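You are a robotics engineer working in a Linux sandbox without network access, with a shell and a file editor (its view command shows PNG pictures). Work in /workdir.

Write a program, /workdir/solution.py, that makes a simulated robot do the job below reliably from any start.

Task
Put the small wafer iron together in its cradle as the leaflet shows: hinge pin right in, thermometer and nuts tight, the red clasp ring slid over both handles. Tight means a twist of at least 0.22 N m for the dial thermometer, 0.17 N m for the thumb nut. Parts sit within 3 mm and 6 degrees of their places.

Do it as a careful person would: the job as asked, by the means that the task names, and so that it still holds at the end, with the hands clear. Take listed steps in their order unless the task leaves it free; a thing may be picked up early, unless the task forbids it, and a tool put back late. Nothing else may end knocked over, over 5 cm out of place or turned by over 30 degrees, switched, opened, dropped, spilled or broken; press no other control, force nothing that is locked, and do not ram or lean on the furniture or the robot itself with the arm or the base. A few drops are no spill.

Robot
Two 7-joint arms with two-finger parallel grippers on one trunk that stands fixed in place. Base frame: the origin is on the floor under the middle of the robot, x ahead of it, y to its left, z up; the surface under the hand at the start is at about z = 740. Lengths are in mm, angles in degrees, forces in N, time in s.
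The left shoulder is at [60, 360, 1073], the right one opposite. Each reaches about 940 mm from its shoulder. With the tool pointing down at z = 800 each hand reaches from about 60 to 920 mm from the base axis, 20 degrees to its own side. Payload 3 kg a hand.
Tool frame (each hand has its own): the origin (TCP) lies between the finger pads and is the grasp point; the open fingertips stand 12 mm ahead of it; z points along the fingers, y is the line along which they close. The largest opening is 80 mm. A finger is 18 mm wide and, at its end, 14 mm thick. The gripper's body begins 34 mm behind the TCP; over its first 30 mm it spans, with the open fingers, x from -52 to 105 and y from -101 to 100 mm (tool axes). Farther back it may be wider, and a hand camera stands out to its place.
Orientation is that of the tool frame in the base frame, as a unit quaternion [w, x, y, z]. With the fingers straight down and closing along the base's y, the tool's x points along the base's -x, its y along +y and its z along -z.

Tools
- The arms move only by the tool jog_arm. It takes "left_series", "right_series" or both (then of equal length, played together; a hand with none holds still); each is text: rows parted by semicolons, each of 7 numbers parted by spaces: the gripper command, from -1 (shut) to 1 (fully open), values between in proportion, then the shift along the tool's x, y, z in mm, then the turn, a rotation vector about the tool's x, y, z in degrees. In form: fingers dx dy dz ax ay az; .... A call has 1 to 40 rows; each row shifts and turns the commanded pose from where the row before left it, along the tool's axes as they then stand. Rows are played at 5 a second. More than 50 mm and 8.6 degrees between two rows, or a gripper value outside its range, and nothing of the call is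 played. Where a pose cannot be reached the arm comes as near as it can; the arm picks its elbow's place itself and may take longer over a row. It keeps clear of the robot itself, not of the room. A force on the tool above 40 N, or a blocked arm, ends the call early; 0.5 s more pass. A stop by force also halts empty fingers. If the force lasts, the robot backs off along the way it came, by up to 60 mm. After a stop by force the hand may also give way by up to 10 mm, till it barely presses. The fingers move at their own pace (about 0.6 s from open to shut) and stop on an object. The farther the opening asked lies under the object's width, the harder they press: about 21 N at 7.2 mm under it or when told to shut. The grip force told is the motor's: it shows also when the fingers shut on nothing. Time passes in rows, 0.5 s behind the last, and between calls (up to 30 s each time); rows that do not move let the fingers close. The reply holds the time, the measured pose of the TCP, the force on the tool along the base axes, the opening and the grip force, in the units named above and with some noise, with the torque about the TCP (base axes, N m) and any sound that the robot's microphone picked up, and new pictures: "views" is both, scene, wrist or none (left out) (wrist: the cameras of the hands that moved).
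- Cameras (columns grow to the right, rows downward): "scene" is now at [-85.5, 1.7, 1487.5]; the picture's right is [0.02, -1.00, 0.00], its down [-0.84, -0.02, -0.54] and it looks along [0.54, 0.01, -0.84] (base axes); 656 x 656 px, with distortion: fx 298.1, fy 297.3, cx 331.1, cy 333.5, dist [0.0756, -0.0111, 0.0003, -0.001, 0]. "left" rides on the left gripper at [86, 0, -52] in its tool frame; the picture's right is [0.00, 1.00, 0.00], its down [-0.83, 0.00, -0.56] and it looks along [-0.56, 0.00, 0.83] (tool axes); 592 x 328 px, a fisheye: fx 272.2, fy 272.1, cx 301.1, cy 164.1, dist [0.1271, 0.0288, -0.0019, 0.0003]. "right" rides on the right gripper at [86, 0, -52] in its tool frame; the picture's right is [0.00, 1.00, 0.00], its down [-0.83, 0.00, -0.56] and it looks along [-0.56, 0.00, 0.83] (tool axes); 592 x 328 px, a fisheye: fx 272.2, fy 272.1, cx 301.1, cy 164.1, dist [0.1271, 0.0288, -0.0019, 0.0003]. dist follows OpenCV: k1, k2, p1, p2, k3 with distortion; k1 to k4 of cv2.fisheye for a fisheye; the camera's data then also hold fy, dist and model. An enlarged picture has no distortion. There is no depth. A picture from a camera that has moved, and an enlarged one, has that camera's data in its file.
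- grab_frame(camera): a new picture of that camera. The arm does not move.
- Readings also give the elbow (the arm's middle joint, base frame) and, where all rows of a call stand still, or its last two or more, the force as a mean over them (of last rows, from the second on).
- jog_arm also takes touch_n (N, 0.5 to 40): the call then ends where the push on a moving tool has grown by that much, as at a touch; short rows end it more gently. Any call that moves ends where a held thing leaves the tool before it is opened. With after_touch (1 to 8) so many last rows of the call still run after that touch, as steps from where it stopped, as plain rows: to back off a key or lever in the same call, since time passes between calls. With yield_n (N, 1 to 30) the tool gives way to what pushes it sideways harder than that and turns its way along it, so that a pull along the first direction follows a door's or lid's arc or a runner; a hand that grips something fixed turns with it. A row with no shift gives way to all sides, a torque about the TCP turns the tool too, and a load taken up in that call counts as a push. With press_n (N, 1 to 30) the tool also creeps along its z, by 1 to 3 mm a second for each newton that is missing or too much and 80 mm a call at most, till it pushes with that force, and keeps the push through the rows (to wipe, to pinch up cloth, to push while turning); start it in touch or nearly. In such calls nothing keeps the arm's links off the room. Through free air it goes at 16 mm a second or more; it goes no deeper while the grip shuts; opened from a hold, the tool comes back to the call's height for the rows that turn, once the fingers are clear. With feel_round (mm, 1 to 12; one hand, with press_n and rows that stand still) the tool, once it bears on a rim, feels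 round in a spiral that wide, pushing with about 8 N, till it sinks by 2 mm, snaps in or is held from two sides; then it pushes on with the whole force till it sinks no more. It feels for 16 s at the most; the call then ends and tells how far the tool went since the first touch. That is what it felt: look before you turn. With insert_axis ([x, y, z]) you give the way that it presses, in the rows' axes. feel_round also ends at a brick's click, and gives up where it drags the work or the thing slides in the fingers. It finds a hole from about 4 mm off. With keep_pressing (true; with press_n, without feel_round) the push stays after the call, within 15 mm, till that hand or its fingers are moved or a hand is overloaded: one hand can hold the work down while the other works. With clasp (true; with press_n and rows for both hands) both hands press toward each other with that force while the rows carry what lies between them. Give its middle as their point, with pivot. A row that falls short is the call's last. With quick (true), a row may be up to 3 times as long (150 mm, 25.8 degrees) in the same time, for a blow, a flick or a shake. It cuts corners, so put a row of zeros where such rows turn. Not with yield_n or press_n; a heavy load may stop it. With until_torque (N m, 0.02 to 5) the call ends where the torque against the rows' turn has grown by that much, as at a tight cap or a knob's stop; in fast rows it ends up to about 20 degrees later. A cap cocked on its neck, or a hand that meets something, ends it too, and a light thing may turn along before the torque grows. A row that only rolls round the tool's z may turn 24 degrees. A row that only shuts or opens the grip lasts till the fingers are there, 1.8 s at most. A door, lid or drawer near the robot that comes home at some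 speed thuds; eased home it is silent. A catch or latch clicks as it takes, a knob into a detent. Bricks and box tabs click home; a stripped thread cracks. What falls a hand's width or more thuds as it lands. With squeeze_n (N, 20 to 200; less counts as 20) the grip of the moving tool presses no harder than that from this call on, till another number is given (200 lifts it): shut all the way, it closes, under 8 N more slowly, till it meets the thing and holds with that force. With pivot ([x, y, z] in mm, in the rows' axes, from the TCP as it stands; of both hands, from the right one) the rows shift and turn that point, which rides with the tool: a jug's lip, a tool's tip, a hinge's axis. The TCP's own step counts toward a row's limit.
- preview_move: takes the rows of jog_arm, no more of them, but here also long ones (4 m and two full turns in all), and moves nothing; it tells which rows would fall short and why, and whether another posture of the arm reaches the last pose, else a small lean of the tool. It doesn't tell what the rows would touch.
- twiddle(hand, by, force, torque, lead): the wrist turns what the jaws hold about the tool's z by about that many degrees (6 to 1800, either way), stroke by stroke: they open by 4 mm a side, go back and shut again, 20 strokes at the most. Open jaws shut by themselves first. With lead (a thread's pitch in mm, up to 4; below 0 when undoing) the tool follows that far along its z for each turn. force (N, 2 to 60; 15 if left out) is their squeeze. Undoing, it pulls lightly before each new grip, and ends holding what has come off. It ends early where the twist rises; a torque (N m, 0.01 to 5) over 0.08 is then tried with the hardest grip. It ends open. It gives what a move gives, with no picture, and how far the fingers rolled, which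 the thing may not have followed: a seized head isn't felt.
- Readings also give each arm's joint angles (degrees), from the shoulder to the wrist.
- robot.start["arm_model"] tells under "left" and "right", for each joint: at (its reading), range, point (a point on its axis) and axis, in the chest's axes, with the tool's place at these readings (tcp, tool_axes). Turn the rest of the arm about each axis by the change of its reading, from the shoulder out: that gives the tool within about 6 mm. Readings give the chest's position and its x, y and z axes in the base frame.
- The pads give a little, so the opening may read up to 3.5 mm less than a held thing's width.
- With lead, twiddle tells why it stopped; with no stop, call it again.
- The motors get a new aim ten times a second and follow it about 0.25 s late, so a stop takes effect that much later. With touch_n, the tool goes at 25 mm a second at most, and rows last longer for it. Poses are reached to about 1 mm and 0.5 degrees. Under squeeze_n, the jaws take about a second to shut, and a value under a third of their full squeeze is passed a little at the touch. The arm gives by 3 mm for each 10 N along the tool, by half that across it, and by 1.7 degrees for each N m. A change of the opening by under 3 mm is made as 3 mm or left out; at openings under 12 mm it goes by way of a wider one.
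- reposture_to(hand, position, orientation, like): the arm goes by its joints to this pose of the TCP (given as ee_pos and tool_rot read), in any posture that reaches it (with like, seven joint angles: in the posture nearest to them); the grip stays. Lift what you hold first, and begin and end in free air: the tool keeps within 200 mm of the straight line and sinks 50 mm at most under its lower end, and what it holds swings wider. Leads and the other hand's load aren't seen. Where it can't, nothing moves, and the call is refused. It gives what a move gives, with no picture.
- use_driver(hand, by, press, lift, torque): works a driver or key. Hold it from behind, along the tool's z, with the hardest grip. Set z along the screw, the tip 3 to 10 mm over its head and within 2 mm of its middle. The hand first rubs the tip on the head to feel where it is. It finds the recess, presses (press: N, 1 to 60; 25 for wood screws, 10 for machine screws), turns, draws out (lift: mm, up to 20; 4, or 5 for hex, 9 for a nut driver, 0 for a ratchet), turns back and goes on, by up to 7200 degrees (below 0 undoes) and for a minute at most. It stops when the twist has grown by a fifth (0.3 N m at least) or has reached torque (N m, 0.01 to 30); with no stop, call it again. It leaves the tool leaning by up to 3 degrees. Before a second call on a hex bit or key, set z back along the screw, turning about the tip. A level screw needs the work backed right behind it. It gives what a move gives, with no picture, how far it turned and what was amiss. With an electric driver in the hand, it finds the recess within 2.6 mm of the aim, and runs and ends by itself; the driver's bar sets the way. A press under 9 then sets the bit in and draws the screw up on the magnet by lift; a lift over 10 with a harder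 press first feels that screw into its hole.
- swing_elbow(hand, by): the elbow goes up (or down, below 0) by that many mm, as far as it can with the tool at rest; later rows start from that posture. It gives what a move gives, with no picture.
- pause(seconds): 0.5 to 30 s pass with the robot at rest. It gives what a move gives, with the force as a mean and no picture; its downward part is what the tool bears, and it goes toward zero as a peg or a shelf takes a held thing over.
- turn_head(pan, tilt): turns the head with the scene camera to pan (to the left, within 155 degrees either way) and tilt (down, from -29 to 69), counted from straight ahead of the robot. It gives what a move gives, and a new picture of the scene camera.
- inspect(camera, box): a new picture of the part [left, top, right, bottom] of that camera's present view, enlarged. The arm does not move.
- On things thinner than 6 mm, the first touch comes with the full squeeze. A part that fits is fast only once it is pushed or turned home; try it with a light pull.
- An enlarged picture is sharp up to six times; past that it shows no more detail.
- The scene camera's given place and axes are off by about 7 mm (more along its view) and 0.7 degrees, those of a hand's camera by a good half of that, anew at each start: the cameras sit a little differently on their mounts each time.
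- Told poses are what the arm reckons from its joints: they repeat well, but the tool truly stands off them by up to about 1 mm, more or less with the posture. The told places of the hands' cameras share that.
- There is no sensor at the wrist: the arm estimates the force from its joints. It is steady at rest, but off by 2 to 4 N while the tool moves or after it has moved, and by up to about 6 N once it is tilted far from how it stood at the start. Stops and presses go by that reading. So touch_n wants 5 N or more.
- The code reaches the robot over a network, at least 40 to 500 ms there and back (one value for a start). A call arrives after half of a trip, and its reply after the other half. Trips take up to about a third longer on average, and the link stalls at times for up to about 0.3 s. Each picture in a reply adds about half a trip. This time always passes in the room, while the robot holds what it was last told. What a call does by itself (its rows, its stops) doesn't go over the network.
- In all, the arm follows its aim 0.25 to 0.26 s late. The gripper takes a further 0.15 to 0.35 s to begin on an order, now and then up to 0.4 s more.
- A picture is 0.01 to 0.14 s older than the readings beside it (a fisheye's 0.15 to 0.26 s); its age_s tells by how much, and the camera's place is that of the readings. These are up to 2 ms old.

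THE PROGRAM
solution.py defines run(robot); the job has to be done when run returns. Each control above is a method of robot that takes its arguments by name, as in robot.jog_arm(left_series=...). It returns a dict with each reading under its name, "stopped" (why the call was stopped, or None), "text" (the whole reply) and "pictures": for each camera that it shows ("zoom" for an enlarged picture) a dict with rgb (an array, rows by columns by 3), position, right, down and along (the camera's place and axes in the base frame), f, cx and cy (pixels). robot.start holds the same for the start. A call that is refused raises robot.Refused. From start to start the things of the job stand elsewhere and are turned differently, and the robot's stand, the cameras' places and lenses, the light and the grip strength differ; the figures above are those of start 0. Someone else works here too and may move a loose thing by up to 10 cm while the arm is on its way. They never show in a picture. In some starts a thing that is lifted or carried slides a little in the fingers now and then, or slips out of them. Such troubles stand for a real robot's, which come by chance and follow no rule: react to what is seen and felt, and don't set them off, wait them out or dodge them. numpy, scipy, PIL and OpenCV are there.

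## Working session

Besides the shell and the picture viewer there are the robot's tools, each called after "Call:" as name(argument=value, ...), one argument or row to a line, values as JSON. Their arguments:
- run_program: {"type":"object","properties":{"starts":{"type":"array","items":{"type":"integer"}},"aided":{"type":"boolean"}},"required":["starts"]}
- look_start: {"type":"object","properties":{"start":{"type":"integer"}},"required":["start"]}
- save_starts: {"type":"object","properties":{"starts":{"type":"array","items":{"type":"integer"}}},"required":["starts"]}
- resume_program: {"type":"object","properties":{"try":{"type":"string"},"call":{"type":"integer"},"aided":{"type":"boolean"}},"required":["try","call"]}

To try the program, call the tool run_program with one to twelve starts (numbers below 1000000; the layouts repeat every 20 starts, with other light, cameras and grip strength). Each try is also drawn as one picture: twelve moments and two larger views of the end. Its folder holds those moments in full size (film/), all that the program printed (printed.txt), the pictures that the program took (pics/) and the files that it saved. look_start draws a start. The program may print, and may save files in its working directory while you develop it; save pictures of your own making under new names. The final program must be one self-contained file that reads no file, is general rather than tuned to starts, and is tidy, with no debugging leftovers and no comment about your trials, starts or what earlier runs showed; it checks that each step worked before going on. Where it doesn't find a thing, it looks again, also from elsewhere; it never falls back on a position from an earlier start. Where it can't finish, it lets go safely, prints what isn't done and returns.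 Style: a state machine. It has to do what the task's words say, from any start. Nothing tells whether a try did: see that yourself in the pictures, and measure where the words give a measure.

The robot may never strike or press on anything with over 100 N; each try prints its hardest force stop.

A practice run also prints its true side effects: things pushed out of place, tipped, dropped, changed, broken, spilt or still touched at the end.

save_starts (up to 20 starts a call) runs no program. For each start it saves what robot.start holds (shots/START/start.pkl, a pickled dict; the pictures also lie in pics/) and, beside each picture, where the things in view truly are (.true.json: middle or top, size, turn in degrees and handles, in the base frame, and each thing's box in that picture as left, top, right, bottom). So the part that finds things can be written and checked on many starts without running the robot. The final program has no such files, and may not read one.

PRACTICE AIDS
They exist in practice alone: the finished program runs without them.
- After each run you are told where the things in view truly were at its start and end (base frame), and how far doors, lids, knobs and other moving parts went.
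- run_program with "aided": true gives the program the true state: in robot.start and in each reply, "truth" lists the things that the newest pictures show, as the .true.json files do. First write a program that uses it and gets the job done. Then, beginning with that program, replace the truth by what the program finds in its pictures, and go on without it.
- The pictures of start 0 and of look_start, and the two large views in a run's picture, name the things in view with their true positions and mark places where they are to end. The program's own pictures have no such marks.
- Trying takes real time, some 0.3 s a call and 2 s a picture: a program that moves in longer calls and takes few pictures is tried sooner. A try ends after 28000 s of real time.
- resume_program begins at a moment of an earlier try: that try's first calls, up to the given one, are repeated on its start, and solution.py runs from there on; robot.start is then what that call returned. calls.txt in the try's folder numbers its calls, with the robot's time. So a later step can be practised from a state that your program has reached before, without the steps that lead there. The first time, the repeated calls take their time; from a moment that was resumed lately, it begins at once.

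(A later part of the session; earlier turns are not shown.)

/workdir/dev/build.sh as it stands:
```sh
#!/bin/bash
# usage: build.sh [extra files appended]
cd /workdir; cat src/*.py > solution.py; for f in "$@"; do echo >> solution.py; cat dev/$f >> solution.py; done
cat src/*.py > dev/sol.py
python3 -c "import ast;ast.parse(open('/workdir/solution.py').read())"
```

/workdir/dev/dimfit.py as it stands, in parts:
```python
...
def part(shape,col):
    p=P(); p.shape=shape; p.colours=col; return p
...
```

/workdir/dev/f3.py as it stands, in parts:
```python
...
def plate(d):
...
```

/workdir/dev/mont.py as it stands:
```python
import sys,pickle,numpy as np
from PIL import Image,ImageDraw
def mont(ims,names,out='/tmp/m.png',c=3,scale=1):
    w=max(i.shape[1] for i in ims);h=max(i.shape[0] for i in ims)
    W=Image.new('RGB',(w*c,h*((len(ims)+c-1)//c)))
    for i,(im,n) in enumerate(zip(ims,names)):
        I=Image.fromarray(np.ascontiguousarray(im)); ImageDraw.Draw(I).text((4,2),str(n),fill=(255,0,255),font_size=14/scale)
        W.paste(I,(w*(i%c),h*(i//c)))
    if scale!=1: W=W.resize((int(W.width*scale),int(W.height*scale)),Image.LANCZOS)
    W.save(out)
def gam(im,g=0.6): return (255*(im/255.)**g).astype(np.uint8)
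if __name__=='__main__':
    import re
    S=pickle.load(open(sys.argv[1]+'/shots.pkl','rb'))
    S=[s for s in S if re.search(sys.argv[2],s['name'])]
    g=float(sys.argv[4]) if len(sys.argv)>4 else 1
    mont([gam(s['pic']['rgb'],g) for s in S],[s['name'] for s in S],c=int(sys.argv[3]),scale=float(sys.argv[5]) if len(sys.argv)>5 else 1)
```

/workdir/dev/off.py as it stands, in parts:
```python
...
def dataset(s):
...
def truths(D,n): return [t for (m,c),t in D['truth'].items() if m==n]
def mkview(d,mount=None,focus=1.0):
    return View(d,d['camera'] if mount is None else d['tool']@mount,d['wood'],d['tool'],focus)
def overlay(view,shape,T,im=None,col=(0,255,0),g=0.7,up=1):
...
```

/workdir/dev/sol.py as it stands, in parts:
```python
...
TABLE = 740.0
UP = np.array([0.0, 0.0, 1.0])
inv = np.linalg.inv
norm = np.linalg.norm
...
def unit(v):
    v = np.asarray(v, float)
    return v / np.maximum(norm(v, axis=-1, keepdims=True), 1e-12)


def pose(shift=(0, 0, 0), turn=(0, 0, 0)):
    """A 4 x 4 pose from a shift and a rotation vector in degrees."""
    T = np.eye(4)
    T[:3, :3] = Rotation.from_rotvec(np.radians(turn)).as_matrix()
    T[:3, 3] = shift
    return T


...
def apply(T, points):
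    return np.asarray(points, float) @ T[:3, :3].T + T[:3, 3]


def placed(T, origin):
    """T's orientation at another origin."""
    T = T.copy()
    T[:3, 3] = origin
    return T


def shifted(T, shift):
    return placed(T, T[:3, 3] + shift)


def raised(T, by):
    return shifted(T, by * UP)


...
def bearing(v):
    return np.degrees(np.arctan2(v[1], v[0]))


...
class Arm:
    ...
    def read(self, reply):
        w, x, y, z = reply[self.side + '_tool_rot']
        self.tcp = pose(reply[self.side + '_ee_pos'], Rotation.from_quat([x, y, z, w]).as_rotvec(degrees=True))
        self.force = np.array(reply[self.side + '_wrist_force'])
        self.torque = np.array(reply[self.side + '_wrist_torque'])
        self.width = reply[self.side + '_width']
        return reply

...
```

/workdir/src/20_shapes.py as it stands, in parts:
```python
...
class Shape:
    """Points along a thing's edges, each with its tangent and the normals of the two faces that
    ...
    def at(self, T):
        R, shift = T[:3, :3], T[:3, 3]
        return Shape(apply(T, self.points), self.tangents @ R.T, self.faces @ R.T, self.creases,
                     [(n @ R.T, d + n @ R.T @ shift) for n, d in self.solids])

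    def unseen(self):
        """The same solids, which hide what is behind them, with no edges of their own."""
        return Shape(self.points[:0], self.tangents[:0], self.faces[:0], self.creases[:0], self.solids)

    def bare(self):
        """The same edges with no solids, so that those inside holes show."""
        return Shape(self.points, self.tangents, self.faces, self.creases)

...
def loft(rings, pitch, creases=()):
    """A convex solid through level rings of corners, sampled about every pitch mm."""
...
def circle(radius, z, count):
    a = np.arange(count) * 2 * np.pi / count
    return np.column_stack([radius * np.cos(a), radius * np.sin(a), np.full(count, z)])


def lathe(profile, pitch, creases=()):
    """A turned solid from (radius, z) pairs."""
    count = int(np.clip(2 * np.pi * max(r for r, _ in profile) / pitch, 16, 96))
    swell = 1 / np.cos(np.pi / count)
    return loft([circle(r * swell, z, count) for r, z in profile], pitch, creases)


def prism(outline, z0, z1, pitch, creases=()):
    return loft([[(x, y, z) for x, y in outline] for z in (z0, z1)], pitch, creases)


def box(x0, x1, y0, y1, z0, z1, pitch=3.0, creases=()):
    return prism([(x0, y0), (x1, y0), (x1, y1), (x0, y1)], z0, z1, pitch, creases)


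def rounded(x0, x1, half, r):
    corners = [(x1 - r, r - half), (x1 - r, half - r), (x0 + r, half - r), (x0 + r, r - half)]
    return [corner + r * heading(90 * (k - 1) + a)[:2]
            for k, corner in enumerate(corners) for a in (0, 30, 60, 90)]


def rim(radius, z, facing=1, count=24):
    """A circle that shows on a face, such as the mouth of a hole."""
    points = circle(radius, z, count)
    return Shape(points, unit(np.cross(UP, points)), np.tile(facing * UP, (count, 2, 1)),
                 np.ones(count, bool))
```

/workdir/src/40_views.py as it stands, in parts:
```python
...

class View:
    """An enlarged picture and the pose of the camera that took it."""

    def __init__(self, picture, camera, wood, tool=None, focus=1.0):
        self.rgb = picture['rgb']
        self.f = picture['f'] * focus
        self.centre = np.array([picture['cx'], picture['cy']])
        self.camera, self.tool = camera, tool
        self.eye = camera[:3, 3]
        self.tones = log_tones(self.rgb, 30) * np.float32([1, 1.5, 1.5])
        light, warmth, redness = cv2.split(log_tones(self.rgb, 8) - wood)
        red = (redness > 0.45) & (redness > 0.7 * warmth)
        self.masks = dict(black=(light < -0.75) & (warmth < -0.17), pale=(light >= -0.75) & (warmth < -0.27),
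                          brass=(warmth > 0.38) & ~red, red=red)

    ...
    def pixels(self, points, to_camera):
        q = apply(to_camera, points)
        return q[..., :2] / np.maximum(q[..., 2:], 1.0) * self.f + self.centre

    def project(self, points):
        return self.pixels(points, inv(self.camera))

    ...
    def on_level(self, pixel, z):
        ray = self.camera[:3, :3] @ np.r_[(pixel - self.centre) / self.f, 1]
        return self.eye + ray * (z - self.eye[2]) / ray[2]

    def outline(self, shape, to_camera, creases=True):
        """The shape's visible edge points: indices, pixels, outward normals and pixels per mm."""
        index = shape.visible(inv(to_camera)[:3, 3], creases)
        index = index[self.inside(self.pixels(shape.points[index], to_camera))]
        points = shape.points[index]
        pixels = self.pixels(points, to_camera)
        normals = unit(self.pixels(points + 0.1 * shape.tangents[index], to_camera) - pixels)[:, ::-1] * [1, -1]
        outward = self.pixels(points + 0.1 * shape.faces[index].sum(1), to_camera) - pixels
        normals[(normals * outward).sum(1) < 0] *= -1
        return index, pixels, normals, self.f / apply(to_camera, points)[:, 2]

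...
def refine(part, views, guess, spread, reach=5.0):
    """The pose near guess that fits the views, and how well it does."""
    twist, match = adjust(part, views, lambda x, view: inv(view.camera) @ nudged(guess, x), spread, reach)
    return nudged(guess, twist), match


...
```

View /tmp/m.png

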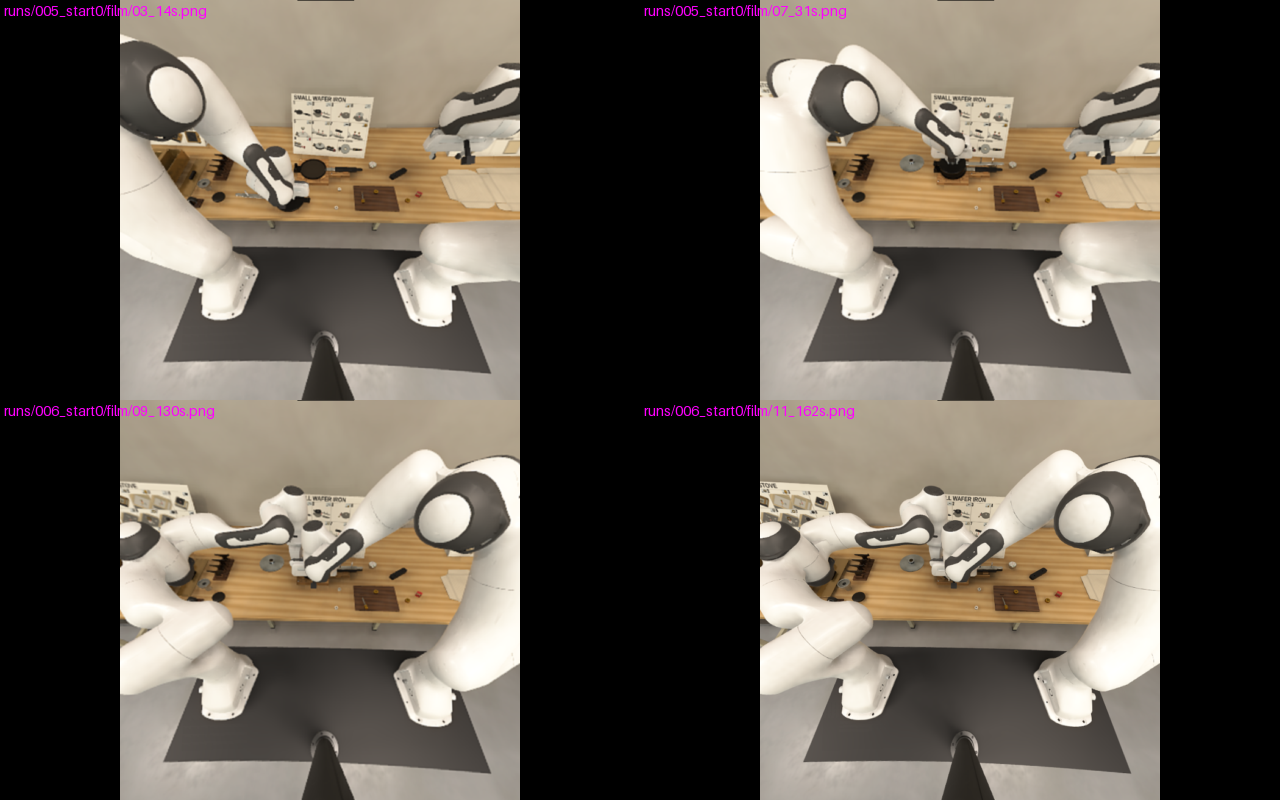

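```bash
cd /workdir; python3 - <<'E'
s=open('/workdir/src/20_shapes.py').read()
s=s[:s.index('def rim(')]+'''def marks(corners, facing=1):
    """A closed line that shows on a level face, such as the mouth of a hole."""
    corners = np.array(corners, float)
    following = np.roll(corners, -1, 0)
    return Shape((corners + following) / 2, unit(following - corners),
                 np.tile(facing * UP, (len(corners), 2, 1)), np.ones(len(corners), bool))


def rim(radius, z, facing=1, count=24):
    return marks(circle(radius / np.cos(np.pi / count), z, count), facing)
'''
s=s.replace('''    def unseen(self):''','''    def __radd__(self, zero):
        return self

    def unseen(self):''')
open('/workdir/src/20_shapes.py','w').write(s)
E
cat > src/30_models.py <<'E'


# ---------------------------------------------------------------- the things of the job

def spins(step):
    return [pose(turn=(0, 0, a)) for a in range(0, 360, step)]


class Part:
    """A kind of thing. pieces are its convex shapes with their colours, details further edges.
    rests are the turns with which it can lie, twins the poses that map it onto itself."""

    def __init__(self, name, pieces, details=(), rests=((0, 0, 0),), twins=(np.eye(4),)):
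        self.name, self.pieces, self.twins = name, pieces, twins
        self.round = len(twins) > 4
        self.rests = [pose(turn=turn) for turn in rests]
        self.shape = sum([shape for shape, _ in pieces] + list(details))
        self.colours = ' '.join({colour for _, colour in pieces})
        self.cloud = sum(shape for shape, _ in pieces).points
        low, high = self.cloud.min(0), self.cloud.max(0)
        self.centre, self.size = (low + high) / 2, high - low
        self.radius = norm(self.cloud - self.centre, axis=1).max()

    def middle(self, T):
        return apply(T, self.centre)

    def lying(self, orientation, spot):
        """The pose with that orientation in which the part lies on spot."""
        T = shifted(orientation, spot - self.middle(orientation))
        return raised(T, spot[2] - apply(T, self.cloud)[:, 2].min())


# The iron's frame has its origin under the middle of the lower half, x along the handles, z up.
# The plate's frame lies the same way under the plate. All other parts have z along their hole or shaft.
CRADLE_HEIGHT = 24.0
HINGE = np.array([-94.0, 0.0, 20.4])
STUDS = (145.0, 205.0)


def tongue(half, z0, z1):
    return prism([(234, -half), (259, -half), (265.6, -5.2), (265.6, 5.2), (259, half), (234, half)], z0, z1, 2.5)


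def cradle():
    shape = box(-82, 80, -82, 82, -CRADLE_HEIGHT, 0) + box(80, 203, -29, 29, -CRADLE_HEIGHT, 0)
    for a in (45, 135, 225, 315):
        shape += box(72, 83, -15, 15, 0, 9).at(pose(turn=(0, 0, a)))
    return shape + box(163, 193, 14.5, 26, 0, 8) + box(163, 193, -26, -14.5, 0, 8)


def lower_half():
    lug = lathe([(7.9, 14), (8.9, 15), (8.9, 20.8), (7.9, 21.8)], 2)
    sleeve = loft([[(x, y, z) for x, y in rounded(119.5 + i, 234.5 - i, 14 - i, 3.2 - i)]
                   for i, z in [(2.5, 0), (0.7, 0.7), (0, 2.5), (0, 10.2), (0.7, 12), (2.5, 12.7)]], 4)
    black = [lathe([(71.6, 2.5), (71.6, 12.6)], 4.5, creases=[1]), box(-104.3, -66, -21.8, 21.8, 0, 7, 2.5),
             lug.at(pose(HINGE, (90, 0, 0))), lug.at(pose(HINGE, (-90, 0, 0))), tongue(7.4, 3.1, 11.2), sleeve]
    return Part('lower half', [(box(66, 120, -11, 11, 6, 9.5), 'pale')] + [(shape, 'black') for shape in black],
                [rim(66.8, 12.6, count=48), CRADLE.unseen()])


def upper_plate():
    knuckle = lathe([(7, -13), (8, -12), (8, 12), (7, 13)], 2).at(pose((-94, 0, 8.5), (90, 0, 0)))
    black = [lathe([(71.2, 1), (71.2, 11), (69.7, 12.5)], 4.5), box(-87, -66, -12.2, 12.2, 5.5, 12.4, 2.5), knuckle]
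    stud = lathe([(2.9, 12.3), (2.9, 49.5), (1.8, 51)], 2)
    pale = [box(70, 234.4, -11, 11, 11.8, 12.3), tongue(7.9, 11.8, 12.3),
            lathe([(11.1, 12.5), (11.1, 31.6), (9.1, 33.7)], 2, creases=[0, 1]),
            lathe([(2.9, 33.7), (2.9, 44), (1.8, 45.5)], 2)] + [stud.at(pose((x, 0, 0))) for x in STUDS]
    return Part('upper plate', [(shape, 'black') for shape in black] + [(shape, 'pale') for shape in pale])


def turned_over(twins, height):
    return twins + [pose((0, 0, height), (180, 0, 0)) @ twin for twin in twins]


def clasp_ring():
    walls = [box(-13.3, 13.3, -11.7, -8.9, -6.65, 6.65), box(-13.3, -10.85, -8.9, 8.9, -6.65, 6.65)]
    mouth = prism([(-10.85, -8.9), (10.85, -8.9), (10.85, 8.9), (-10.85, 8.9)], -1, 1, 1.5).points
    mouth = mouth[mouth[:, 2] == 1]
    mouth = mouth[np.argsort(np.arctan2(mouth[:, 1], mouth[:, 0]))]
    ring = Part('clasp ring', [(wall.at(T), 'red') for wall in walls for T in spins(180)],
                rests=[(0, 0, 0), (0, 90, 0), (90, 0, 0)], twins=turned_over(spins(180), 0))
    ring.shape = (box(-13.3, 13.3, -11.7, 11.7, -6.65, 6.65, 1.5, creases=[0, 1]).bare()
                  + marks(mouth * [1, 1, 6.65]) + marks(mouth * [1, 1, -6.65], -1))
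    return ring


CRADLE = cradle()
LOWER = lower_half()
PLATE = upper_plate()
RING = clasp_ring()
PIN = Part('hinge pin', [(lathe([(2.45, 17.9), (2.45, 65.8), (1, 69.9)], 1.5), 'pale'),
                         (lathe([(6.9, 0), (7.85, 1), (7.85, 16.9), (6.9, 17.9)], 2), 'brass')],
           rests=[(0, 96, 0)], twins=spins(15))
COVER = Part('heat cover', [(lathe([(67.8, 2.5), (67.8, 4)], 5), 'pale'),
                            (lathe([(16.1, 8.4), (16.1, 22.4)], 2.5, creases=[1]), 'pale')],
             [rim(11.3, 22.4, count=32)], twins=spins(15))
DIAL = Part('thermometer', [(lathe([(21, 21.3), (20.3, 24)], 2.5, creases=[1]), 'pale')],
            [rim(18.35, 24, count=40)], twins=spins(15))
DIAL.cloud = np.concatenate([circle(15, 0, 24), circle(21.5, 11, 48), DIAL.cloud])
SPACER = Part('spacer', [(lathe([(7.8, 0), (8.4, 0.6), (8.4, 9.4), (7.8, 10)], 1.5, creases=[0, 3]).bare(), 'pale')],
              [rim(3.55, 9), rim(3.55, 1, -1)], rests=[(0, 0, 0), (0, 90, 0)], twins=turned_over(spins(15), 10))
GRIP = Part('handle grip', [(prism(rounded(-53.5, 53.5, 14.8, 8.2), 0.6, 13.4, 3, creases=[0, 1]).bare(), 'black')],
            [rim(3.6, z, facing).at(pose((x, 0, 0))) for x in (-30, 30) for z, facing in ((12.5, 1), (1.5, -1))],
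            rests=[(0, 0, 0), (90, 0, 0)], twins=turned_over(spins(180), 14))
NUT = Part('thumb nut', [(lathe([(10.4, 0), (11.3, 1.4), (11.3, 10.6), (10.4, 12)], 1.8, creases=[0, 3]), 'brass')],
           [rim(3.2, 12), rim(3.2, 0, -1)], rests=[(0, 0, 0), (0, 90, 0)], twins=turned_over(spins(15), 12))
BOARD = Part('parts board', [(box(-105, 105, -75, 75, 0, 8, 4), 'brown')], twins=spins(180))
E
python3 - <<'E'
s=open('/workdir/src/40_views.py').read()
s=s.replace("brass=(warmth > 0.38) & ~red, red=red)","""brass=(warmth > 0.38) & ~red, red=red,
                          brown=(light < -0.42) & (abs(warmth) < 0.2) & (redness > 0.03 + 0.3 * warmth))""")
s=s.replace('''    def outline(self, shape, to_camera, creases=True):''','''    def scale_at(self, point):
        return self.f / max(apply(inv(self.camera), point)[2], 1.0)

    def covered(self, clouds, margin):
        """Where the hulls of the point clouds show, widened by margin pixels."""
        mask = np.zeros(self.rgb.shape[:2], np.uint8)
        for cloud in clouds:
            cloud = cloud[apply(inv(self.camera), cloud)[:, 2] > 20]
            if len(cloud):
                cv2.fillConvexPoly(mask, cv2.convexHull(np.int32(self.project(cloud))), 1)
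        return cv2.dilate(mask, disc(margin)) > 0

    def outline(self, shape, to_camera, creases=True):''')
s=s.replace('''class View:''','''def disc(radius):
    return cv2.getStructuringElement(cv2.MORPH_ELLIPSE, (2 * round(radius) + 1,) * 2)


class View:''')
s+='''

def likeness(part, view, unknown, poses):
    """Shifts each pose over its level till the part's colours overlap the view's best; pixels that are
    unknown do not count. Gives the best overlap and its pose."""
    middle = part.middle(poses[0])
    half = 24 if part.radius < 100 else 56
    zoom = half / (1.2 * part.radius * view.scale_at(middle))
    warp = np.column_stack([zoom * np.eye(2), 1.7 * half - zoom * view.project(middle)])

    def patch(mask):
        return cv2.warpAffine(np.float32(mask), warp, (int(3.4 * half),) * 2)

    def overlap(image, stencil):
        return cv2.matchTemplate(image, np.float32(stencil), cv2.TM_CCORR)

    colours = part.colours.split()
    known, seen = patch(~unknown), [patch(view.masks[colour] & ~unknown) for colour in colours]
    best = 0.0, poses[0]
    for T in poses:
        paint = np.zeros((2 * half, 2 * half), np.uint8)
        for shape, colour in part.pieces:
            corners = (view.project(apply(T, shape.points)) - view.project(part.middle(T))) * zoom + half
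            cv2.fillConvexPoly(paint, cv2.convexHull(np.int32(corners * 8)), 1 + colours.index(colour), shift=3)
        around = (cv2.dilate(paint, disc(4)) > 0) & (paint == 0)
        hits = sum(overlap(image, paint == k + 1) for k, image in enumerate(seen))
        expected = np.maximum(overlap(known, paint > 0), 0.4 * np.count_nonzero(paint))
        _, score, _, corner = cv2.minMaxLoc(hits / (expected + overlap(sum(seen), around)))
        if score > best[0]:
            pixel = (np.add(corner, half) - warp[:, 2]) / zoom
            best = score, shifted(T, view.on_level(pixel, part.middle(T)[2]) - part.middle(T))
    return best


def ways_to_lie(part):
    """Orientations that cover how the part may lie on a level top."""
    step = 15 if part.radius < 70 else 4
    span = 360 if len(part.twins) in (1, 24) else 180
    return [pose(turn=(0, 0, yaw)) @ rest for rest in part.rests
            for yaw in range(0, 1 if part.round and rest[2, 2] > 0.99 else span, step)]


def spot(part, view, unknown, level_at):
    """The places in the view where the part seems to lie, best first, each with its likeness."""
    scale = view.scale_at(view.on_level(view.centre, TABLE))
    shape, colour = max(part.pieces, key=lambda piece: np.prod(np.ptp(piece[0].points, axis=0) + 2))
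    sides = np.sort(np.ptp(shape.points, axis=0))
    mask = np.uint8(view.masks[colour] & ~unknown)
    if part.radius < 40:
        bulk = cv2.morphologyEx(mask, cv2.MORPH_OPEN, disc(1.3 * part.radius * scale))
        unknown = unknown | (cv2.dilate(bulk, disc(2)) > 0)
    mask = cv2.morphologyEx(mask & ~unknown, cv2.MORPH_OPEN, disc(max(1, 0.8 * scale)))
    _, _, stats, centroids = cv2.connectedComponentsWithStats(mask)
    found = []
    for area, centroid in zip(stats[1:, 4], centroids[1:]):
        point = view.on_level(centroid, TABLE + part.size.min() / 2)
        if 0.15 < area / view.scale_at(point) ** 2 / (sides[1] * sides[2]) < 3 and 150 < point[0] < 1100:
            level = level_at(point)
            seed = (shape.points.min(0) + shape.points.max(0)) / 2
            poses = [part.lying(T, np.r_[0, 0, level]) for T in ways_to_lie(part)]
            poses = [shifted(T, view.on_level(centroid, apply(T, seed)[2]) - apply(T, seed)) for T in poses]
            found.append(likeness(part, view, unknown, poses))
    return sorted(found, key=lambda entry: -entry[0])
'''
open('/workdir/src/40_views.py','w').write(s)
E
dev/build.sh; cd dev; cat > t6.py <<'E'
from off import *
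names={'small iron lower half':LOWER,'upper baking plate':PLATE,'hinge pin':PIN,'heat cover':COVER,'dial thermometer':DIAL,'heat spacer':SPACER,'handle grip':GRIP,'thumb nut':NUT,'clasp ring':RING,'iron parts board':BOARD}
for s in (22,26,28,31,34,35):
    D=dataset(s); print('start',s)
    v=mkview(D['wide']); none=np.zeros(v.rgb.shape[:2],bool); t0=time.time()
    F=spot(LOWER,v,none,lambda p:TABLE+26); I=F[0][1]
    print('  lower',[round(f[0],2) for f in F],LOWER.middle(I),bearing(I[:3,0]).round(),truths(D,'small iron lower half')[0]['centre'],round(time.time()-t0,1))
    I,m=refine(LOWER,[v],placed(I,(*I[:2,3],764)),[20,20,0,0,0,4],12)
    for n,p in list(names.items())[1:]:
        out=[];t0=time.time()
        for k in('sl','sr'):
            v=mkview(D[k]); unk=v.covered([apply(I,sh.points) for sh,_ in LOWER.pieces],3)
            for sc,T in spot(p,v,unk,lambda p:TABLE):
                d=min([norm((p.middle(T)-t['centre'])[:2]) for t in truths(D,n)]+[999])
                if sc>.4 or d<20: out.append(f'{sc:.2f}'+(f'(ok {d:.0f})' if d<25 else f'[{p.middle(T)[0]:.0f},{p.middle(T)[1]:.0f}]'))
        print('  ',p.name,len(truths(D,n)),' '.join(out),f't={time.time()-t0:.1f}')
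E
python3 t6.py
```

```text
start 22
  lower [0.75, 0.57] [595.99 -56.3  780.67] -88.0 [592.0, -55.0, 779.0] 1.0
   upper plate 1 0.84(ok 9) t=0.6
   hinge pin 1 0.79(ok 8) 0.57[532,-504] 0.55[479,-287] t=0.4
   heat cover 1 0.95(ok 14) 0.79[233,151] 0.78[230,-176] t=0.1
   thermometer 1 0.87[985,-139] 0.86[551,292] 0.83[805,-132] 0.83[638,331] 0.77[269,227] 0.59[401,31] 0.42[419,179] 0.94(ok 3) 0.78[263,-254] 0.77[992,-134] 0.74[806,-133] 0.72[766,12] 0.59[395,-30] t=0.1
   spacer 2 0.93[604,317] 0.89[1005,-128] 0.81[866,262] 0.79[416,180] 0.70[814,23] 0.66[835,-29] 0.91(ok 4) 0.87[1005,-129] 0.83(ok 2) 0.81[832,-28] 0.70[813,19] 0.68[985,-15] 0.66[850,-181] 0.50[422,-227] t=0.3
   handle grip 1 0.57[462,496] 0.75(ok 5) t=0.1
   thumb nut 2 0.93(ok 4) 0.91(ok 2) 0.83[390,-226] t=0.1
   clasp ring 1 0.84(ok 2) t=0.2
   parts board 1 0.61[615,563] 0.89(ok 3) t=0.4
start 26
  lower [0.71, 0.55] [738.68  38.25 780.67] -88.0 [742.0, 45.0, 779.0] 1.0
   upper plate 1 0.82(ok 6) t=0.6
   hinge pin 1 0.73(ok 8) 0.57[632,-260] 0.55[639,-159] t=0.4
   heat cover 1 0.92(ok 7) 0.79[371,188] 0.79[370,-121] t=0.1
   thermometer 1 0.56[542,124] 0.45[559,271] 0.93(ok 6) 0.74[890,-173] 0.56[542,74] t=0.1
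   spacer 2 0.84[821,375] 0.81[563,277] 0.79[1020,208] 0.72[324,258] 0.67[928,-20] 0.90(ok 5) 0.89(ok 5) 0.85[934,-226] 0.70[931,-73] 0.61[928,-22] 0.57[322,-192] 0.47[575,-95] t=0.3
   handle grip 1 0.56[597,590] 0.60(ok 8) t=0.1
   thumb nut 2 0.92(ok 8) 0.82(ok 5) 0.81[527,-95] t=0.1
   clasp ring 1 0.89(ok 5) t=0.3
   parts board 1 0.61[738,654] 0.89(ok 4) t=0.4
start 28
  lower [0.72, 0.72, 0.57] [541.6   80.19 780.67] -88.0 [542.0, 95.0, 779.0] 1.5
   upper plate 1 0.83(ok 12) t=0.6
   hinge pin 1 0.72(ok 13) 0.62[502,-342] 0.53[400,-174] t=0.3
   heat cover 1 0.92(ok 14) 0.79[188,334] 0.77[968,869] 0.78[184,-120] t=0.0
   thermometer 1 0.87[528,458] 0.81[884,811] 0.80[606,509] 0.75[717,332] 0.58[354,156] 0.94(ok 9) 0.78[837,-72] 0.75[662,-27] 0.58[357,100] t=0.1
   spacer 2 0.89[579,489] 0.85[353,307] 0.81[795,368] 0.79[363,123] 0.77[365,72] 0.67[919,820] 0.66[699,133] 0.62[236,287] 0.52[373,165] 0.52[375,103] 0.90(ok 10) 0.90[918,-92] 0.89(ok 11) 0.86[844,-20] 0.82[360,187] 0.79[362,139] 0.77[708,77] 0.76[365,72] 0.65[696,122] 0.62[848,90] 0.62[234,-177] 0.51[375,103] 0.50[371,164] 0.46[387,-55] t=0.6
   handle grip 1 0.56[400,631] 0.80(ok 13) 0.69(ok 10) t=0.2
   thumb nut 2 0.93(ok 7) 0.91(ok 13) 0.79[340,-53] t=0.1
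   clasp ring 1 0.79(ok 10) t=0.2
   parts board 1 0.64[561,730] 0.88(ok 9) t=0.4
start 31
  lower [0.71, 0.55] [ 746.56 -112.58  780.67] -88.0 [742.0, -105.0, 779.0] 1.1
   upper plate 1 0.84(ok 12) 0.83(ok 10) t=1.1
   hinge pin 1 0.65(ok 16) 0.53[636,-445] 0.50[585,-510] t=0.4
   heat cover 1 0.92(ok 12) 0.79[371,104] 0.79[373,-196] t=0.1
   thermometer 1 0.56[511,30] 0.92(ok 11) 0.82[402,-258] 0.74[900,-338] 0.56[516,-11] t=0.1
   spacer 2 0.86(ok 10) 0.82[895,224] 0.80[1053,26] 0.79[561,-115] 0.67[854,217] 0.60[959,-177] 0.50[524,90] 0.90[941,-398] 0.85(ok 10) 0.79[561,-115] 0.70[947,-243] 0.57(ok 9) 0.55[943,-198] 0.44[591,-330] t=0.3
   handle grip 1 0.81[547,437] 0.67(ok 11) t=0.1
   thumb nut 2 0.87(ok 12) 0.78[540,-326] 0.68(ok 10) t=0.1
   clasp ring 1 0.74(ok 10) t=0.3
   parts board 1 0.58[769,518] 0.89(ok 9) t=0.4
start 34
  lower [0.74, 0.57] [ 646.72 -116.78  780.67] -88.0 [642.0, -105.0, 779.0] 1.0
   upper plate 1 0.83(ok 11) 0.67[339,2] t=1.1
   hinge pin 1 0.79(ok 24) 0.55[523,-408] 0.54[508,-511] t=0.4
   heat cover 1 0.94(ok 9) 0.80[274,99] 0.79[276,-209] t=0.0
   thermometer 1 0.59[404,174] 0.41[422,28] 0.94(ok 22) 0.74[868,-302] 0.57[314,-279] t=0.1
   spacer 2 0.86[645,134] 0.85[420,25] 0.79[931,83] 0.75[886,-200] 0.69[880,-143] 0.62[907,-49] 0.91(ok 16) 0.90[541,-482] 0.85[1083,-327] 0.78[887,-199] 0.68[881,-141] 0.65[1060,-207] 0.46[461,-336] t=0.3
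   handle grip 1 0.75[425,422] 0.78(ok 24) 0.74[422,-12] t=0.1
   thumb nut 2 0.91[487,-501] 0.91[506,-391] 0.81[430,-334] t=0.1
   clasp ring 1 0.84[396,-490] t=0.2
   parts board 1 0.60[650,504] 0.88(ok 20) t=0.4
start 35
  lower [0.72, 0.56] [640.67 -63.09 780.67] -88.0 [642.0, -55.0, 779.0] 1.0
   upper plate 1 0.82(ok 6) t=0.6
   hinge pin 1 0.79(ok 10) 0.59[523,-274] 0.55[550,-368] t=0.4
   heat cover 1 0.93(ok 9) 0.79[276,128] 0.48[341,64] 0.79[275,-174] t=0.0
   thermometer 1 0.57[397,121] 0.43[445,260] 0.93(ok 7) 0.77[1014,-326] 0.75[789,-241] 0.52[369,48] t=0.1
   spacer 2 0.85[987,-152] 0.81[928,136] 0.73[823,-93] 0.71[441,265] 0.62[1011,667] 0.53[401,70] 0.92(ok 10) 0.89(ok 8) 0.86[985,-265] 0.74[381,39] 0.74[837,-145] 0.73[830,-86] 0.64[993,-153] 0.51[487,-193] t=0.3
   handle grip 1 0.73[496,495] 0.70(ok 8) t=0.1
   thumb nut 2 0.93(ok 7) 0.84(ok 6) 0.82[437,-193] t=0.1
   clasp ring 1 0.86(ok 5) t=0.3
   parts board 1 0.60[669,571] 0.88(ok 7) t=0.4
```

```bash
cd /workdir; python3 - <<'E'
s=open('/workdir/src/40_views.py').read()
s=s.replace('''    known, seen = patch(~unknown), [patch(view.masks[colour] & ~unknown) for colour in colours]
''','''    known, seen = patch(~unknown), [patch(view.masks[colour] & ~unknown) for colour in colours]
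    clutter = patch(view.mask('black pale ' + part.colours) & ~unknown)
''')
s=s.replace('''        around = (cv2.dilate(paint, disc(4)) > 0) & (paint == 0)
        hits = sum(overlap(image, paint == k + 1) for k, image in enumerate(seen))
        expected = np.maximum(overlap(known, paint > 0), 0.4 * np.count_nonzero(paint))
        _, score, _, corner = cv2.minMaxLoc(hits / (expected + overlap(sum(seen), around)))
''','''        around = (cv2.dilate(paint, disc(4)) > 0) & (cv2.dilate(paint, disc(1)) == 0)
        hits = sum(overlap(image, paint == k + 1) for k, image in enumerate(seen))
        filled = hits / np.maximum(overlap(known, paint > 0), 0.5 * np.count_nonzero(paint))
        spilt = overlap(clutter, around) / np.maximum(overlap(known, around), 1)
        _, score, _, corner = cv2.minMaxLoc(filled * (1 - spilt))
''')
s=s.replace('''    if part.radius < 40:
        bulk = cv2.morphologyEx(mask, cv2.MORPH_OPEN, disc(1.3 * part.radius * scale))
        unknown = unknown | (cv2.dilate(bulk, disc(2)) > 0)
    mask = cv2.morphologyEx(mask & ~unknown, cv2.MORPH_OPEN, disc(max(1, 0.8 * scale)))
''','''    if part.radius < 40:
        mask = cv2.morphologyEx(mask, cv2.MORPH_TOPHAT, np.ones((round(2.6 * part.radius * scale) | 1,) * 2))
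    mask = cv2.morphologyEx(mask, cv2.MORPH_OPEN, disc(max(1, 0.8 * scale)))
''')
open('/workdir/src/40_views.py','w').write(s)
s=open('/workdir/src/30_models.py').read()
s=s.replace('''GRIP = Part('handle grip', [(prism(rounded(-53.5, 53.5, 14.8, 8.2), 0.6, 13.4, 3, creases=[0, 1]).bare(), 'black')],''','''GRIP = Part('handle grip', [(prism(rounded(-53.5, 53.5, 14.8, 8.2), 0.6, 13.4, 3, creases=[0, 1]).bare(), 'black')],''')
s+='''LEAFLET = Part('leaflet', [(box(0, 2, -210, 210, 0, 297, 8).at(pose(turn=(0, 27, 0))), 'pale')])
'''
open('/workdir/src/30_models.py','w').write(s)
E
dev/build.sh; cd dev; cat > t6.py <<'E'
from off import *
names={'upper baking plate':PLATE,'heat cover':COVER,'iron parts board':BOARD,'handle grip':GRIP,'hinge pin':PIN,'dial thermometer':DIAL,'clasp ring':RING,'thumb nut':NUT,'heat spacer':SPACER}
ims=[]
for s in (22,26,28,31,34,35):
    D=dataset(s); print('start',s)
    v=mkview(D['wide']); none=np.zeros(v.rgb.shape[:2],bool); t0=time.time()
    F=spot(LOWER,v,none,lambda p:TABLE+26); I=F[0][1]
    I,m=refine(LOWER,[v],placed(I,(*I[:2,3],764)),[20,20,0,0,0,4],12)
    print('  lower',[round(f[0],2) for f in F],m,LOWER.middle(I),bearing(I[:3,0]).round(),truths(D,'small iron lower half')[0]['centre'],round(time.time()-t0,1))
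    sc,Lf=likeness(LEAFLET,v,none,[pose((I[0,3]+150,I[1,3]-60,TABLE),(0,0,a)) for a in range(-24,25,4)])
    Lf,m=refine(LEAFLET,[v],Lf,[30,30,0,0,0,6],25); t=truths(D,'leaflet')[0]
    print('  leaflet',round(sc,2),round(m,2),apply(Lf,(96,0,0)),bearing(Lf[:3,0]).round(),t['centre'],t['yaw']+90)
    ims.append(overlay(v,LOWER,I,overlay(v,LEAFLET,Lf,col=(255,0,0))))
    clouds=[apply(I,sh.points) for sh,_ in LOWER.pieces]+[apply(Lf,LEAFLET.cloud)]
    for n,p in names.items():
        out=[];t0=time.time(); al=[]
        for k in('sl','sr'):
            v=mkview(D[k]); unk=v.covered(clouds,3)
            for sc,T in spot(p,v,unk,lambda p:TABLE):
                d=min([norm((p.middle(T)-t['centre'])[:2]) for t in truths(D,n)]+[999])
                if sc>.3 or d<20:
                    T,m=refine(p,[v],T,[5,5,0,0,0,10],4); sc2=likeness(p,v,unk,[T])[0]
                    out.append(f'{sc:.2f}/{sc2:.2f}/{m:.2f}'+(f'(ok {d:.0f})' if d<25 else f'[{p.middle(T)[0]:.0f},{p.middle(T)[1]:.0f}]')); al.append((sc2,T))
        if p not in (BOARD,NUT,SPACER): T=max(al,key=lambda a:a[0])[1]; clouds+=[apply(T,sh.points) for sh,_ in p.pieces]
        print('  ',p.name,len(truths(D,n)),' '.join(out),f't={time.time()-t0:.1f}')
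mont(ims,['']*6,scale=.7)
E
python3 t6.py
```

```text
start 22
  lower [0.75, 0.57] 0.7452272278371984 [599.16 -55.68 778.67] -91.0 [592.0, -55.0, 779.0] 1.4
  leaflet 0.46 0.77 [863.05  43.44 740.  ] 7.0 [851.0, 46.0, 873.0] 8.0
   upper plate 1 0.84/0.86/0.80(ok 9) t=0.7
   heat cover 1 0.96/0.96/0.63(ok 14) 0.51/0.51/0.04[1066,487] 0.40/0.41/0.02[255,135] 0.48/0.47/0.04[1050,-450] 0.41/0.41/0.05[252,-168] t=0.1
   parts board 1 0.49/0.51/0.54[644,563] 0.88/0.88/0.74(ok 3) t=0.6
   handle grip 1 0.53/0.54/0.40[463,490] 0.75/0.71/0.29(ok 5) t=0.2
   hinge pin 1 0.83/0.82/0.88(ok 8) 0.64/0.64/0.21[536,-501] 0.61/0.62/0.27[477,-288] t=0.3
   thermometer 1 0.30/0.31/0.15[278,231] 0.96/0.96/0.76(ok 3) 0.31/0.31/0.16[273,-256] t=0.1
   clasp ring 1 0.84/0.83/0.72(ok 2) t=0.1
   thumb nut 2 0.95/0.94/0.79(ok 4) 0.91/0.92/0.73(ok 2) t=0.1
   spacer 2 0.35/0.35/0.23[1016,315] 0.92/0.92/0.85(ok 4) 0.76/0.75/0.53(ok 2) t=0.2
start 26
  lower [0.72, 0.54] 0.8136995632389344 [743.63  39.93 778.67] -90.0 [742.0, 45.0, 779.0] 1.3Traceback (most recent call last):
  File "/workdir/dev/t6.py", line 11, in <module>
    Lf,m=refine(LEAFLET,[v],Lf,[30,30,0,0,0,6],25); t=truths(D,'leaflet')[0]
                                                      ~~~~~~~~~~~~~~~~~~~^^^
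IndexError: list index out of range
```

View /tmp/m.png

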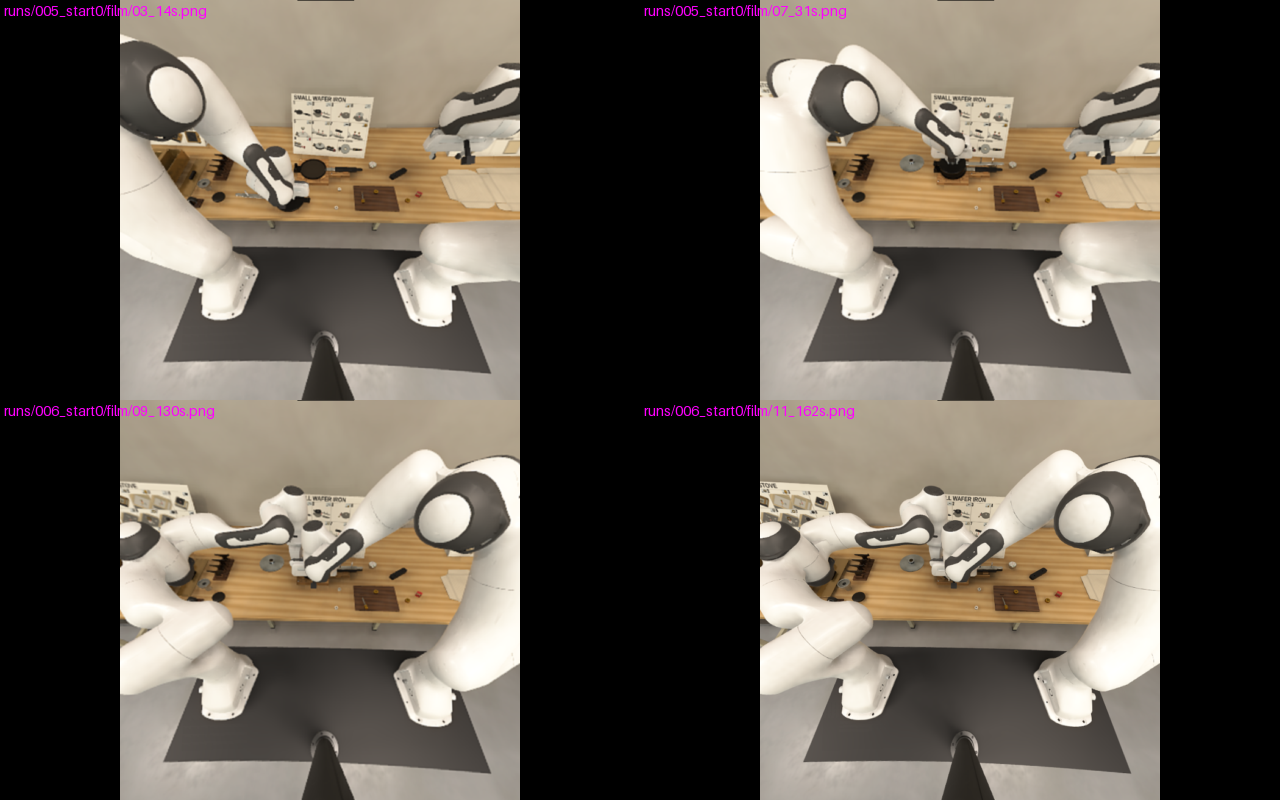

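```bash
cd /workdir/dev; sed -i "s/t=truths(D,'leaflet')\[0\]/t=(truths(D,'leaflet')+[dict(centre=0,yaw=0)])[0]/" t6.py; python3 t6.py | tail -n +13
```

```text
start 26
  lower [0.72, 0.54] 0.8136995632389344 [743.63  39.93 778.67] -90.0 [742.0, 45.0, 779.0] 1.4
  leaflet 0.45 0.82 [976.62 -14.67 740.  ] -3.0 0 90
   upper plate 1 0.82/0.81/0.84(ok 6) t=0.8
   heat cover 1 0.92/0.92/0.84(ok 7) 0.38/0.38/0.09[388,226] 0.38/0.38/0.07[385,-149] t=0.1
   parts board 1 0.54/0.55/0.63[773,656] 0.89/0.89/0.66(ok 4) t=0.6
   handle grip 1 0.50/0.47/0.20[598,590] 0.60/0.60/0.95(ok 4) t=0.2
   hinge pin 1 0.77/0.79/0.91(ok 8) 0.61/0.60/0.20[640,-159] 0.58/0.56/0.40[630,-257] t=0.3
   thermometer 1 0.93/0.94/0.75(ok 6) t=0.1
   clasp ring 1 0.90/0.89/0.78(ok 5) t=0.1
   thumb nut 2 0.93/0.93/0.81(ok 8) 0.83/0.83/0.53(ok 5) t=0.1
   spacer 2 0.90/0.90/0.90(ok 5) 0.90/0.89/0.89(ok 5) t=0.2
start 28
  lower [0.69, 0.68, 0.57] 0.7254824194286235 [547.02  84.45 778.67] -90.0 [542.0, 95.0, 779.0] 2.0
  leaflet 0.48 0.75 [753.92 128.92 740.  ] -3.0 [747.0, 140.0, 873.0] -3.0
   upper plate 1 0.84/0.83/0.75(ok 12) t=0.8
   heat cover 1 0.92/0.93/0.88(ok 14) 0.57/0.58/0.12[866,853] 0.52/0.52/0.07[1001,739] 0.44/0.43/0.05[202,336] 0.48/0.47/0.04[1003,-299] 0.41/0.41/0.03[203,-33] t=0.2
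   parts board 1 0.54/0.53/0.40[555,700] 0.88/0.89/0.71(ok 9) t=0.6
   handle grip 1 0.52/0.49/0.24[393,623] 0.80/0.74/0.56(ok 13) 0.73/0.73/0.47(ok 12) t=0.2
   hinge pin 1 0.75/0.85/0.91(ok 13) 0.68/0.61/0.25[501,-344] 0.58/0.57/0.27[399,-191] t=0.3
   thermometer 1 0.95/0.95/0.68(ok 9) t=0.1
   clasp ring 1 0.79/0.79/0.74(ok 9) t=0.1
   thumb nut 2 0.94/0.93/0.82(ok 7) 0.91/0.92/0.76(ok 13) t=0.1
   spacer 2 0.51/0.51/0.32[921,817] 0.42/0.42/0.00[782,818] 0.91/0.91/0.90(ok 10) 0.90/0.90/0.88(ok 11) t=0.3
start 31
  lower [0.71, 0.55] 0.8271997767067698 [ 746.14 -115.18  778.67] -90.0 [742.0, -105.0, 779.0] 1.4
  leaflet 0.44 0.82 [ 994.09 -184.17  740.  ] -6.0 0 90
   upper plate 1 0.85/0.84/0.84(ok 15) 0.84/0.84/0.92(ok 10) t=1.4
   heat cover 1 0.92/0.92/0.90(ok 12) 0.36/0.36/0.07[390,130] 0.36/0.36/0.05[394,-240] t=0.1
   parts board 1 0.52/0.53/0.63[771,498] 0.88/0.89/0.71(ok 9) t=0.6
   handle grip 1 0.71/0.67/0.30[532,422] 0.36/0.36/0.36[802,470] 0.68/0.70/0.94(ok 11) t=0.2
   hinge pin 1 0.72/0.78/0.90(ok 16) 0.60/0.60/0.27[638,-442] 0.52/0.51/0.45[586,-503] t=0.3
   thermometer 1 0.92/0.92/0.72(ok 11) 0.39/0.39/0.12[406,-280] t=0.1
   clasp ring 1 0.75/0.73/0.85(ok 10) t=0.1
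   thumb nut 2 0.88/0.89/0.75(ok 12) 0.68/0.68/0.57(ok 10) t=0.1
   spacer 2 0.85/0.85/0.59(ok 10) 0.85/0.85/0.82(ok 10) 0.46/0.46/0.40(ok 12) 0.32/0.32/0.11[428,-260] t=0.2
start 34
  lower [0.73, 0.57] 0.7315211531245027 [ 649.56 -115.06  778.67] -89.0 [642.0, -105.0, 779.0] 1.3
  leaflet 0.44 0.65 [ 926.23 -117.75  740.  ] 6.0 [915.0, -112.0, 873.0] 5.0
   upper plate 1 0.83/0.85/0.61(ok 8) 0.51/0.53/0.75(ok 22) t=1.4
   heat cover 1 0.94/0.95/0.65(ok 9) 0.41/0.40/0.02[1096,406] 0.40/0.40/0.12[290,155] 0.48/0.48/0.10[1120,-675] 0.39/0.38/0.04[299,-203] t=0.1
   parts board 1 0.52/0.52/0.43[653,498] 0.87/0.87/0.64(ok 20) t=0.6
   handle grip 1 0.65/0.66/0.21[490,443] 0.78/0.75/0.83(ok 24) t=0.2
   hinge pin 1 0.83/0.83/0.86(ok 24) 0.61/0.59/0.24[506,-516] 0.61/0.62/0.28[525,-406] t=0.3
   thermometer 1 0.30/0.30/0.19[315,166] 0.97/0.97/0.67(ok 21) 0.33/0.33/0.09[935,-354] 0.31/0.31/0.13[320,-284] t=0.1
   clasp ring 1 0.86/0.85/0.65[395,-490] t=0.1
   thumb nut 2 0.92/0.91/0.82[506,-391] 0.92/0.91/0.80[487,-501] t=0.1
   spacer 2 0.92/0.93/0.89(ok 16) 0.79/0.81/0.64[541,-482] t=0.1
start 35
  lower [0.72, 0.56] 0.7178349805159279 [642.04 -62.36 778.67] -90.0 [642.0, -55.0, 779.0] 1.4
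  leaflet 0.47 0.74 [875.89 -82.2  740.  ] -3.0 0 90
   upper plate 1 0.83/0.83/0.71(ok 6) t=0.8
   heat cover 1 0.93/0.94/0.84(ok 9) 0.40/0.40/0.04[297,113] 0.37/0.37/0.02[1096,489] 0.40/0.39/0.05[293,-169] 0.37/0.37/0.07[1100,-523] t=0.1
   parts board 1 0.51/0.51/0.64[661,550] 0.88/0.89/0.59(ok 7) t=0.6
   handle grip 1 0.61/0.62/0.22[491,487] 0.70/0.68/0.59(ok 11) t=0.2
   hinge pin 1 0.81/0.81/0.89(ok 10) 0.70/0.69/0.42[524,-273] 0.58/0.55/0.35[550,-368] t=0.3
   thermometer 1 0.94/0.94/0.73(ok 7) 0.39/0.39/0.26[1027,-367] 0.30/0.31/0.17[319,-244] t=0.1
   clasp ring 1 0.88/0.86/0.75(ok 5) t=0.1
   thumb nut 2 0.95/0.94/0.81(ok 7) 0.85/0.84/0.57(ok 6) t=0.1
   spacer 2 0.56/0.57/0.39[1010,666] 0.90/0.90/0.87(ok 8) 0.89/0.90/0.81(ok 10) t=0.2
```

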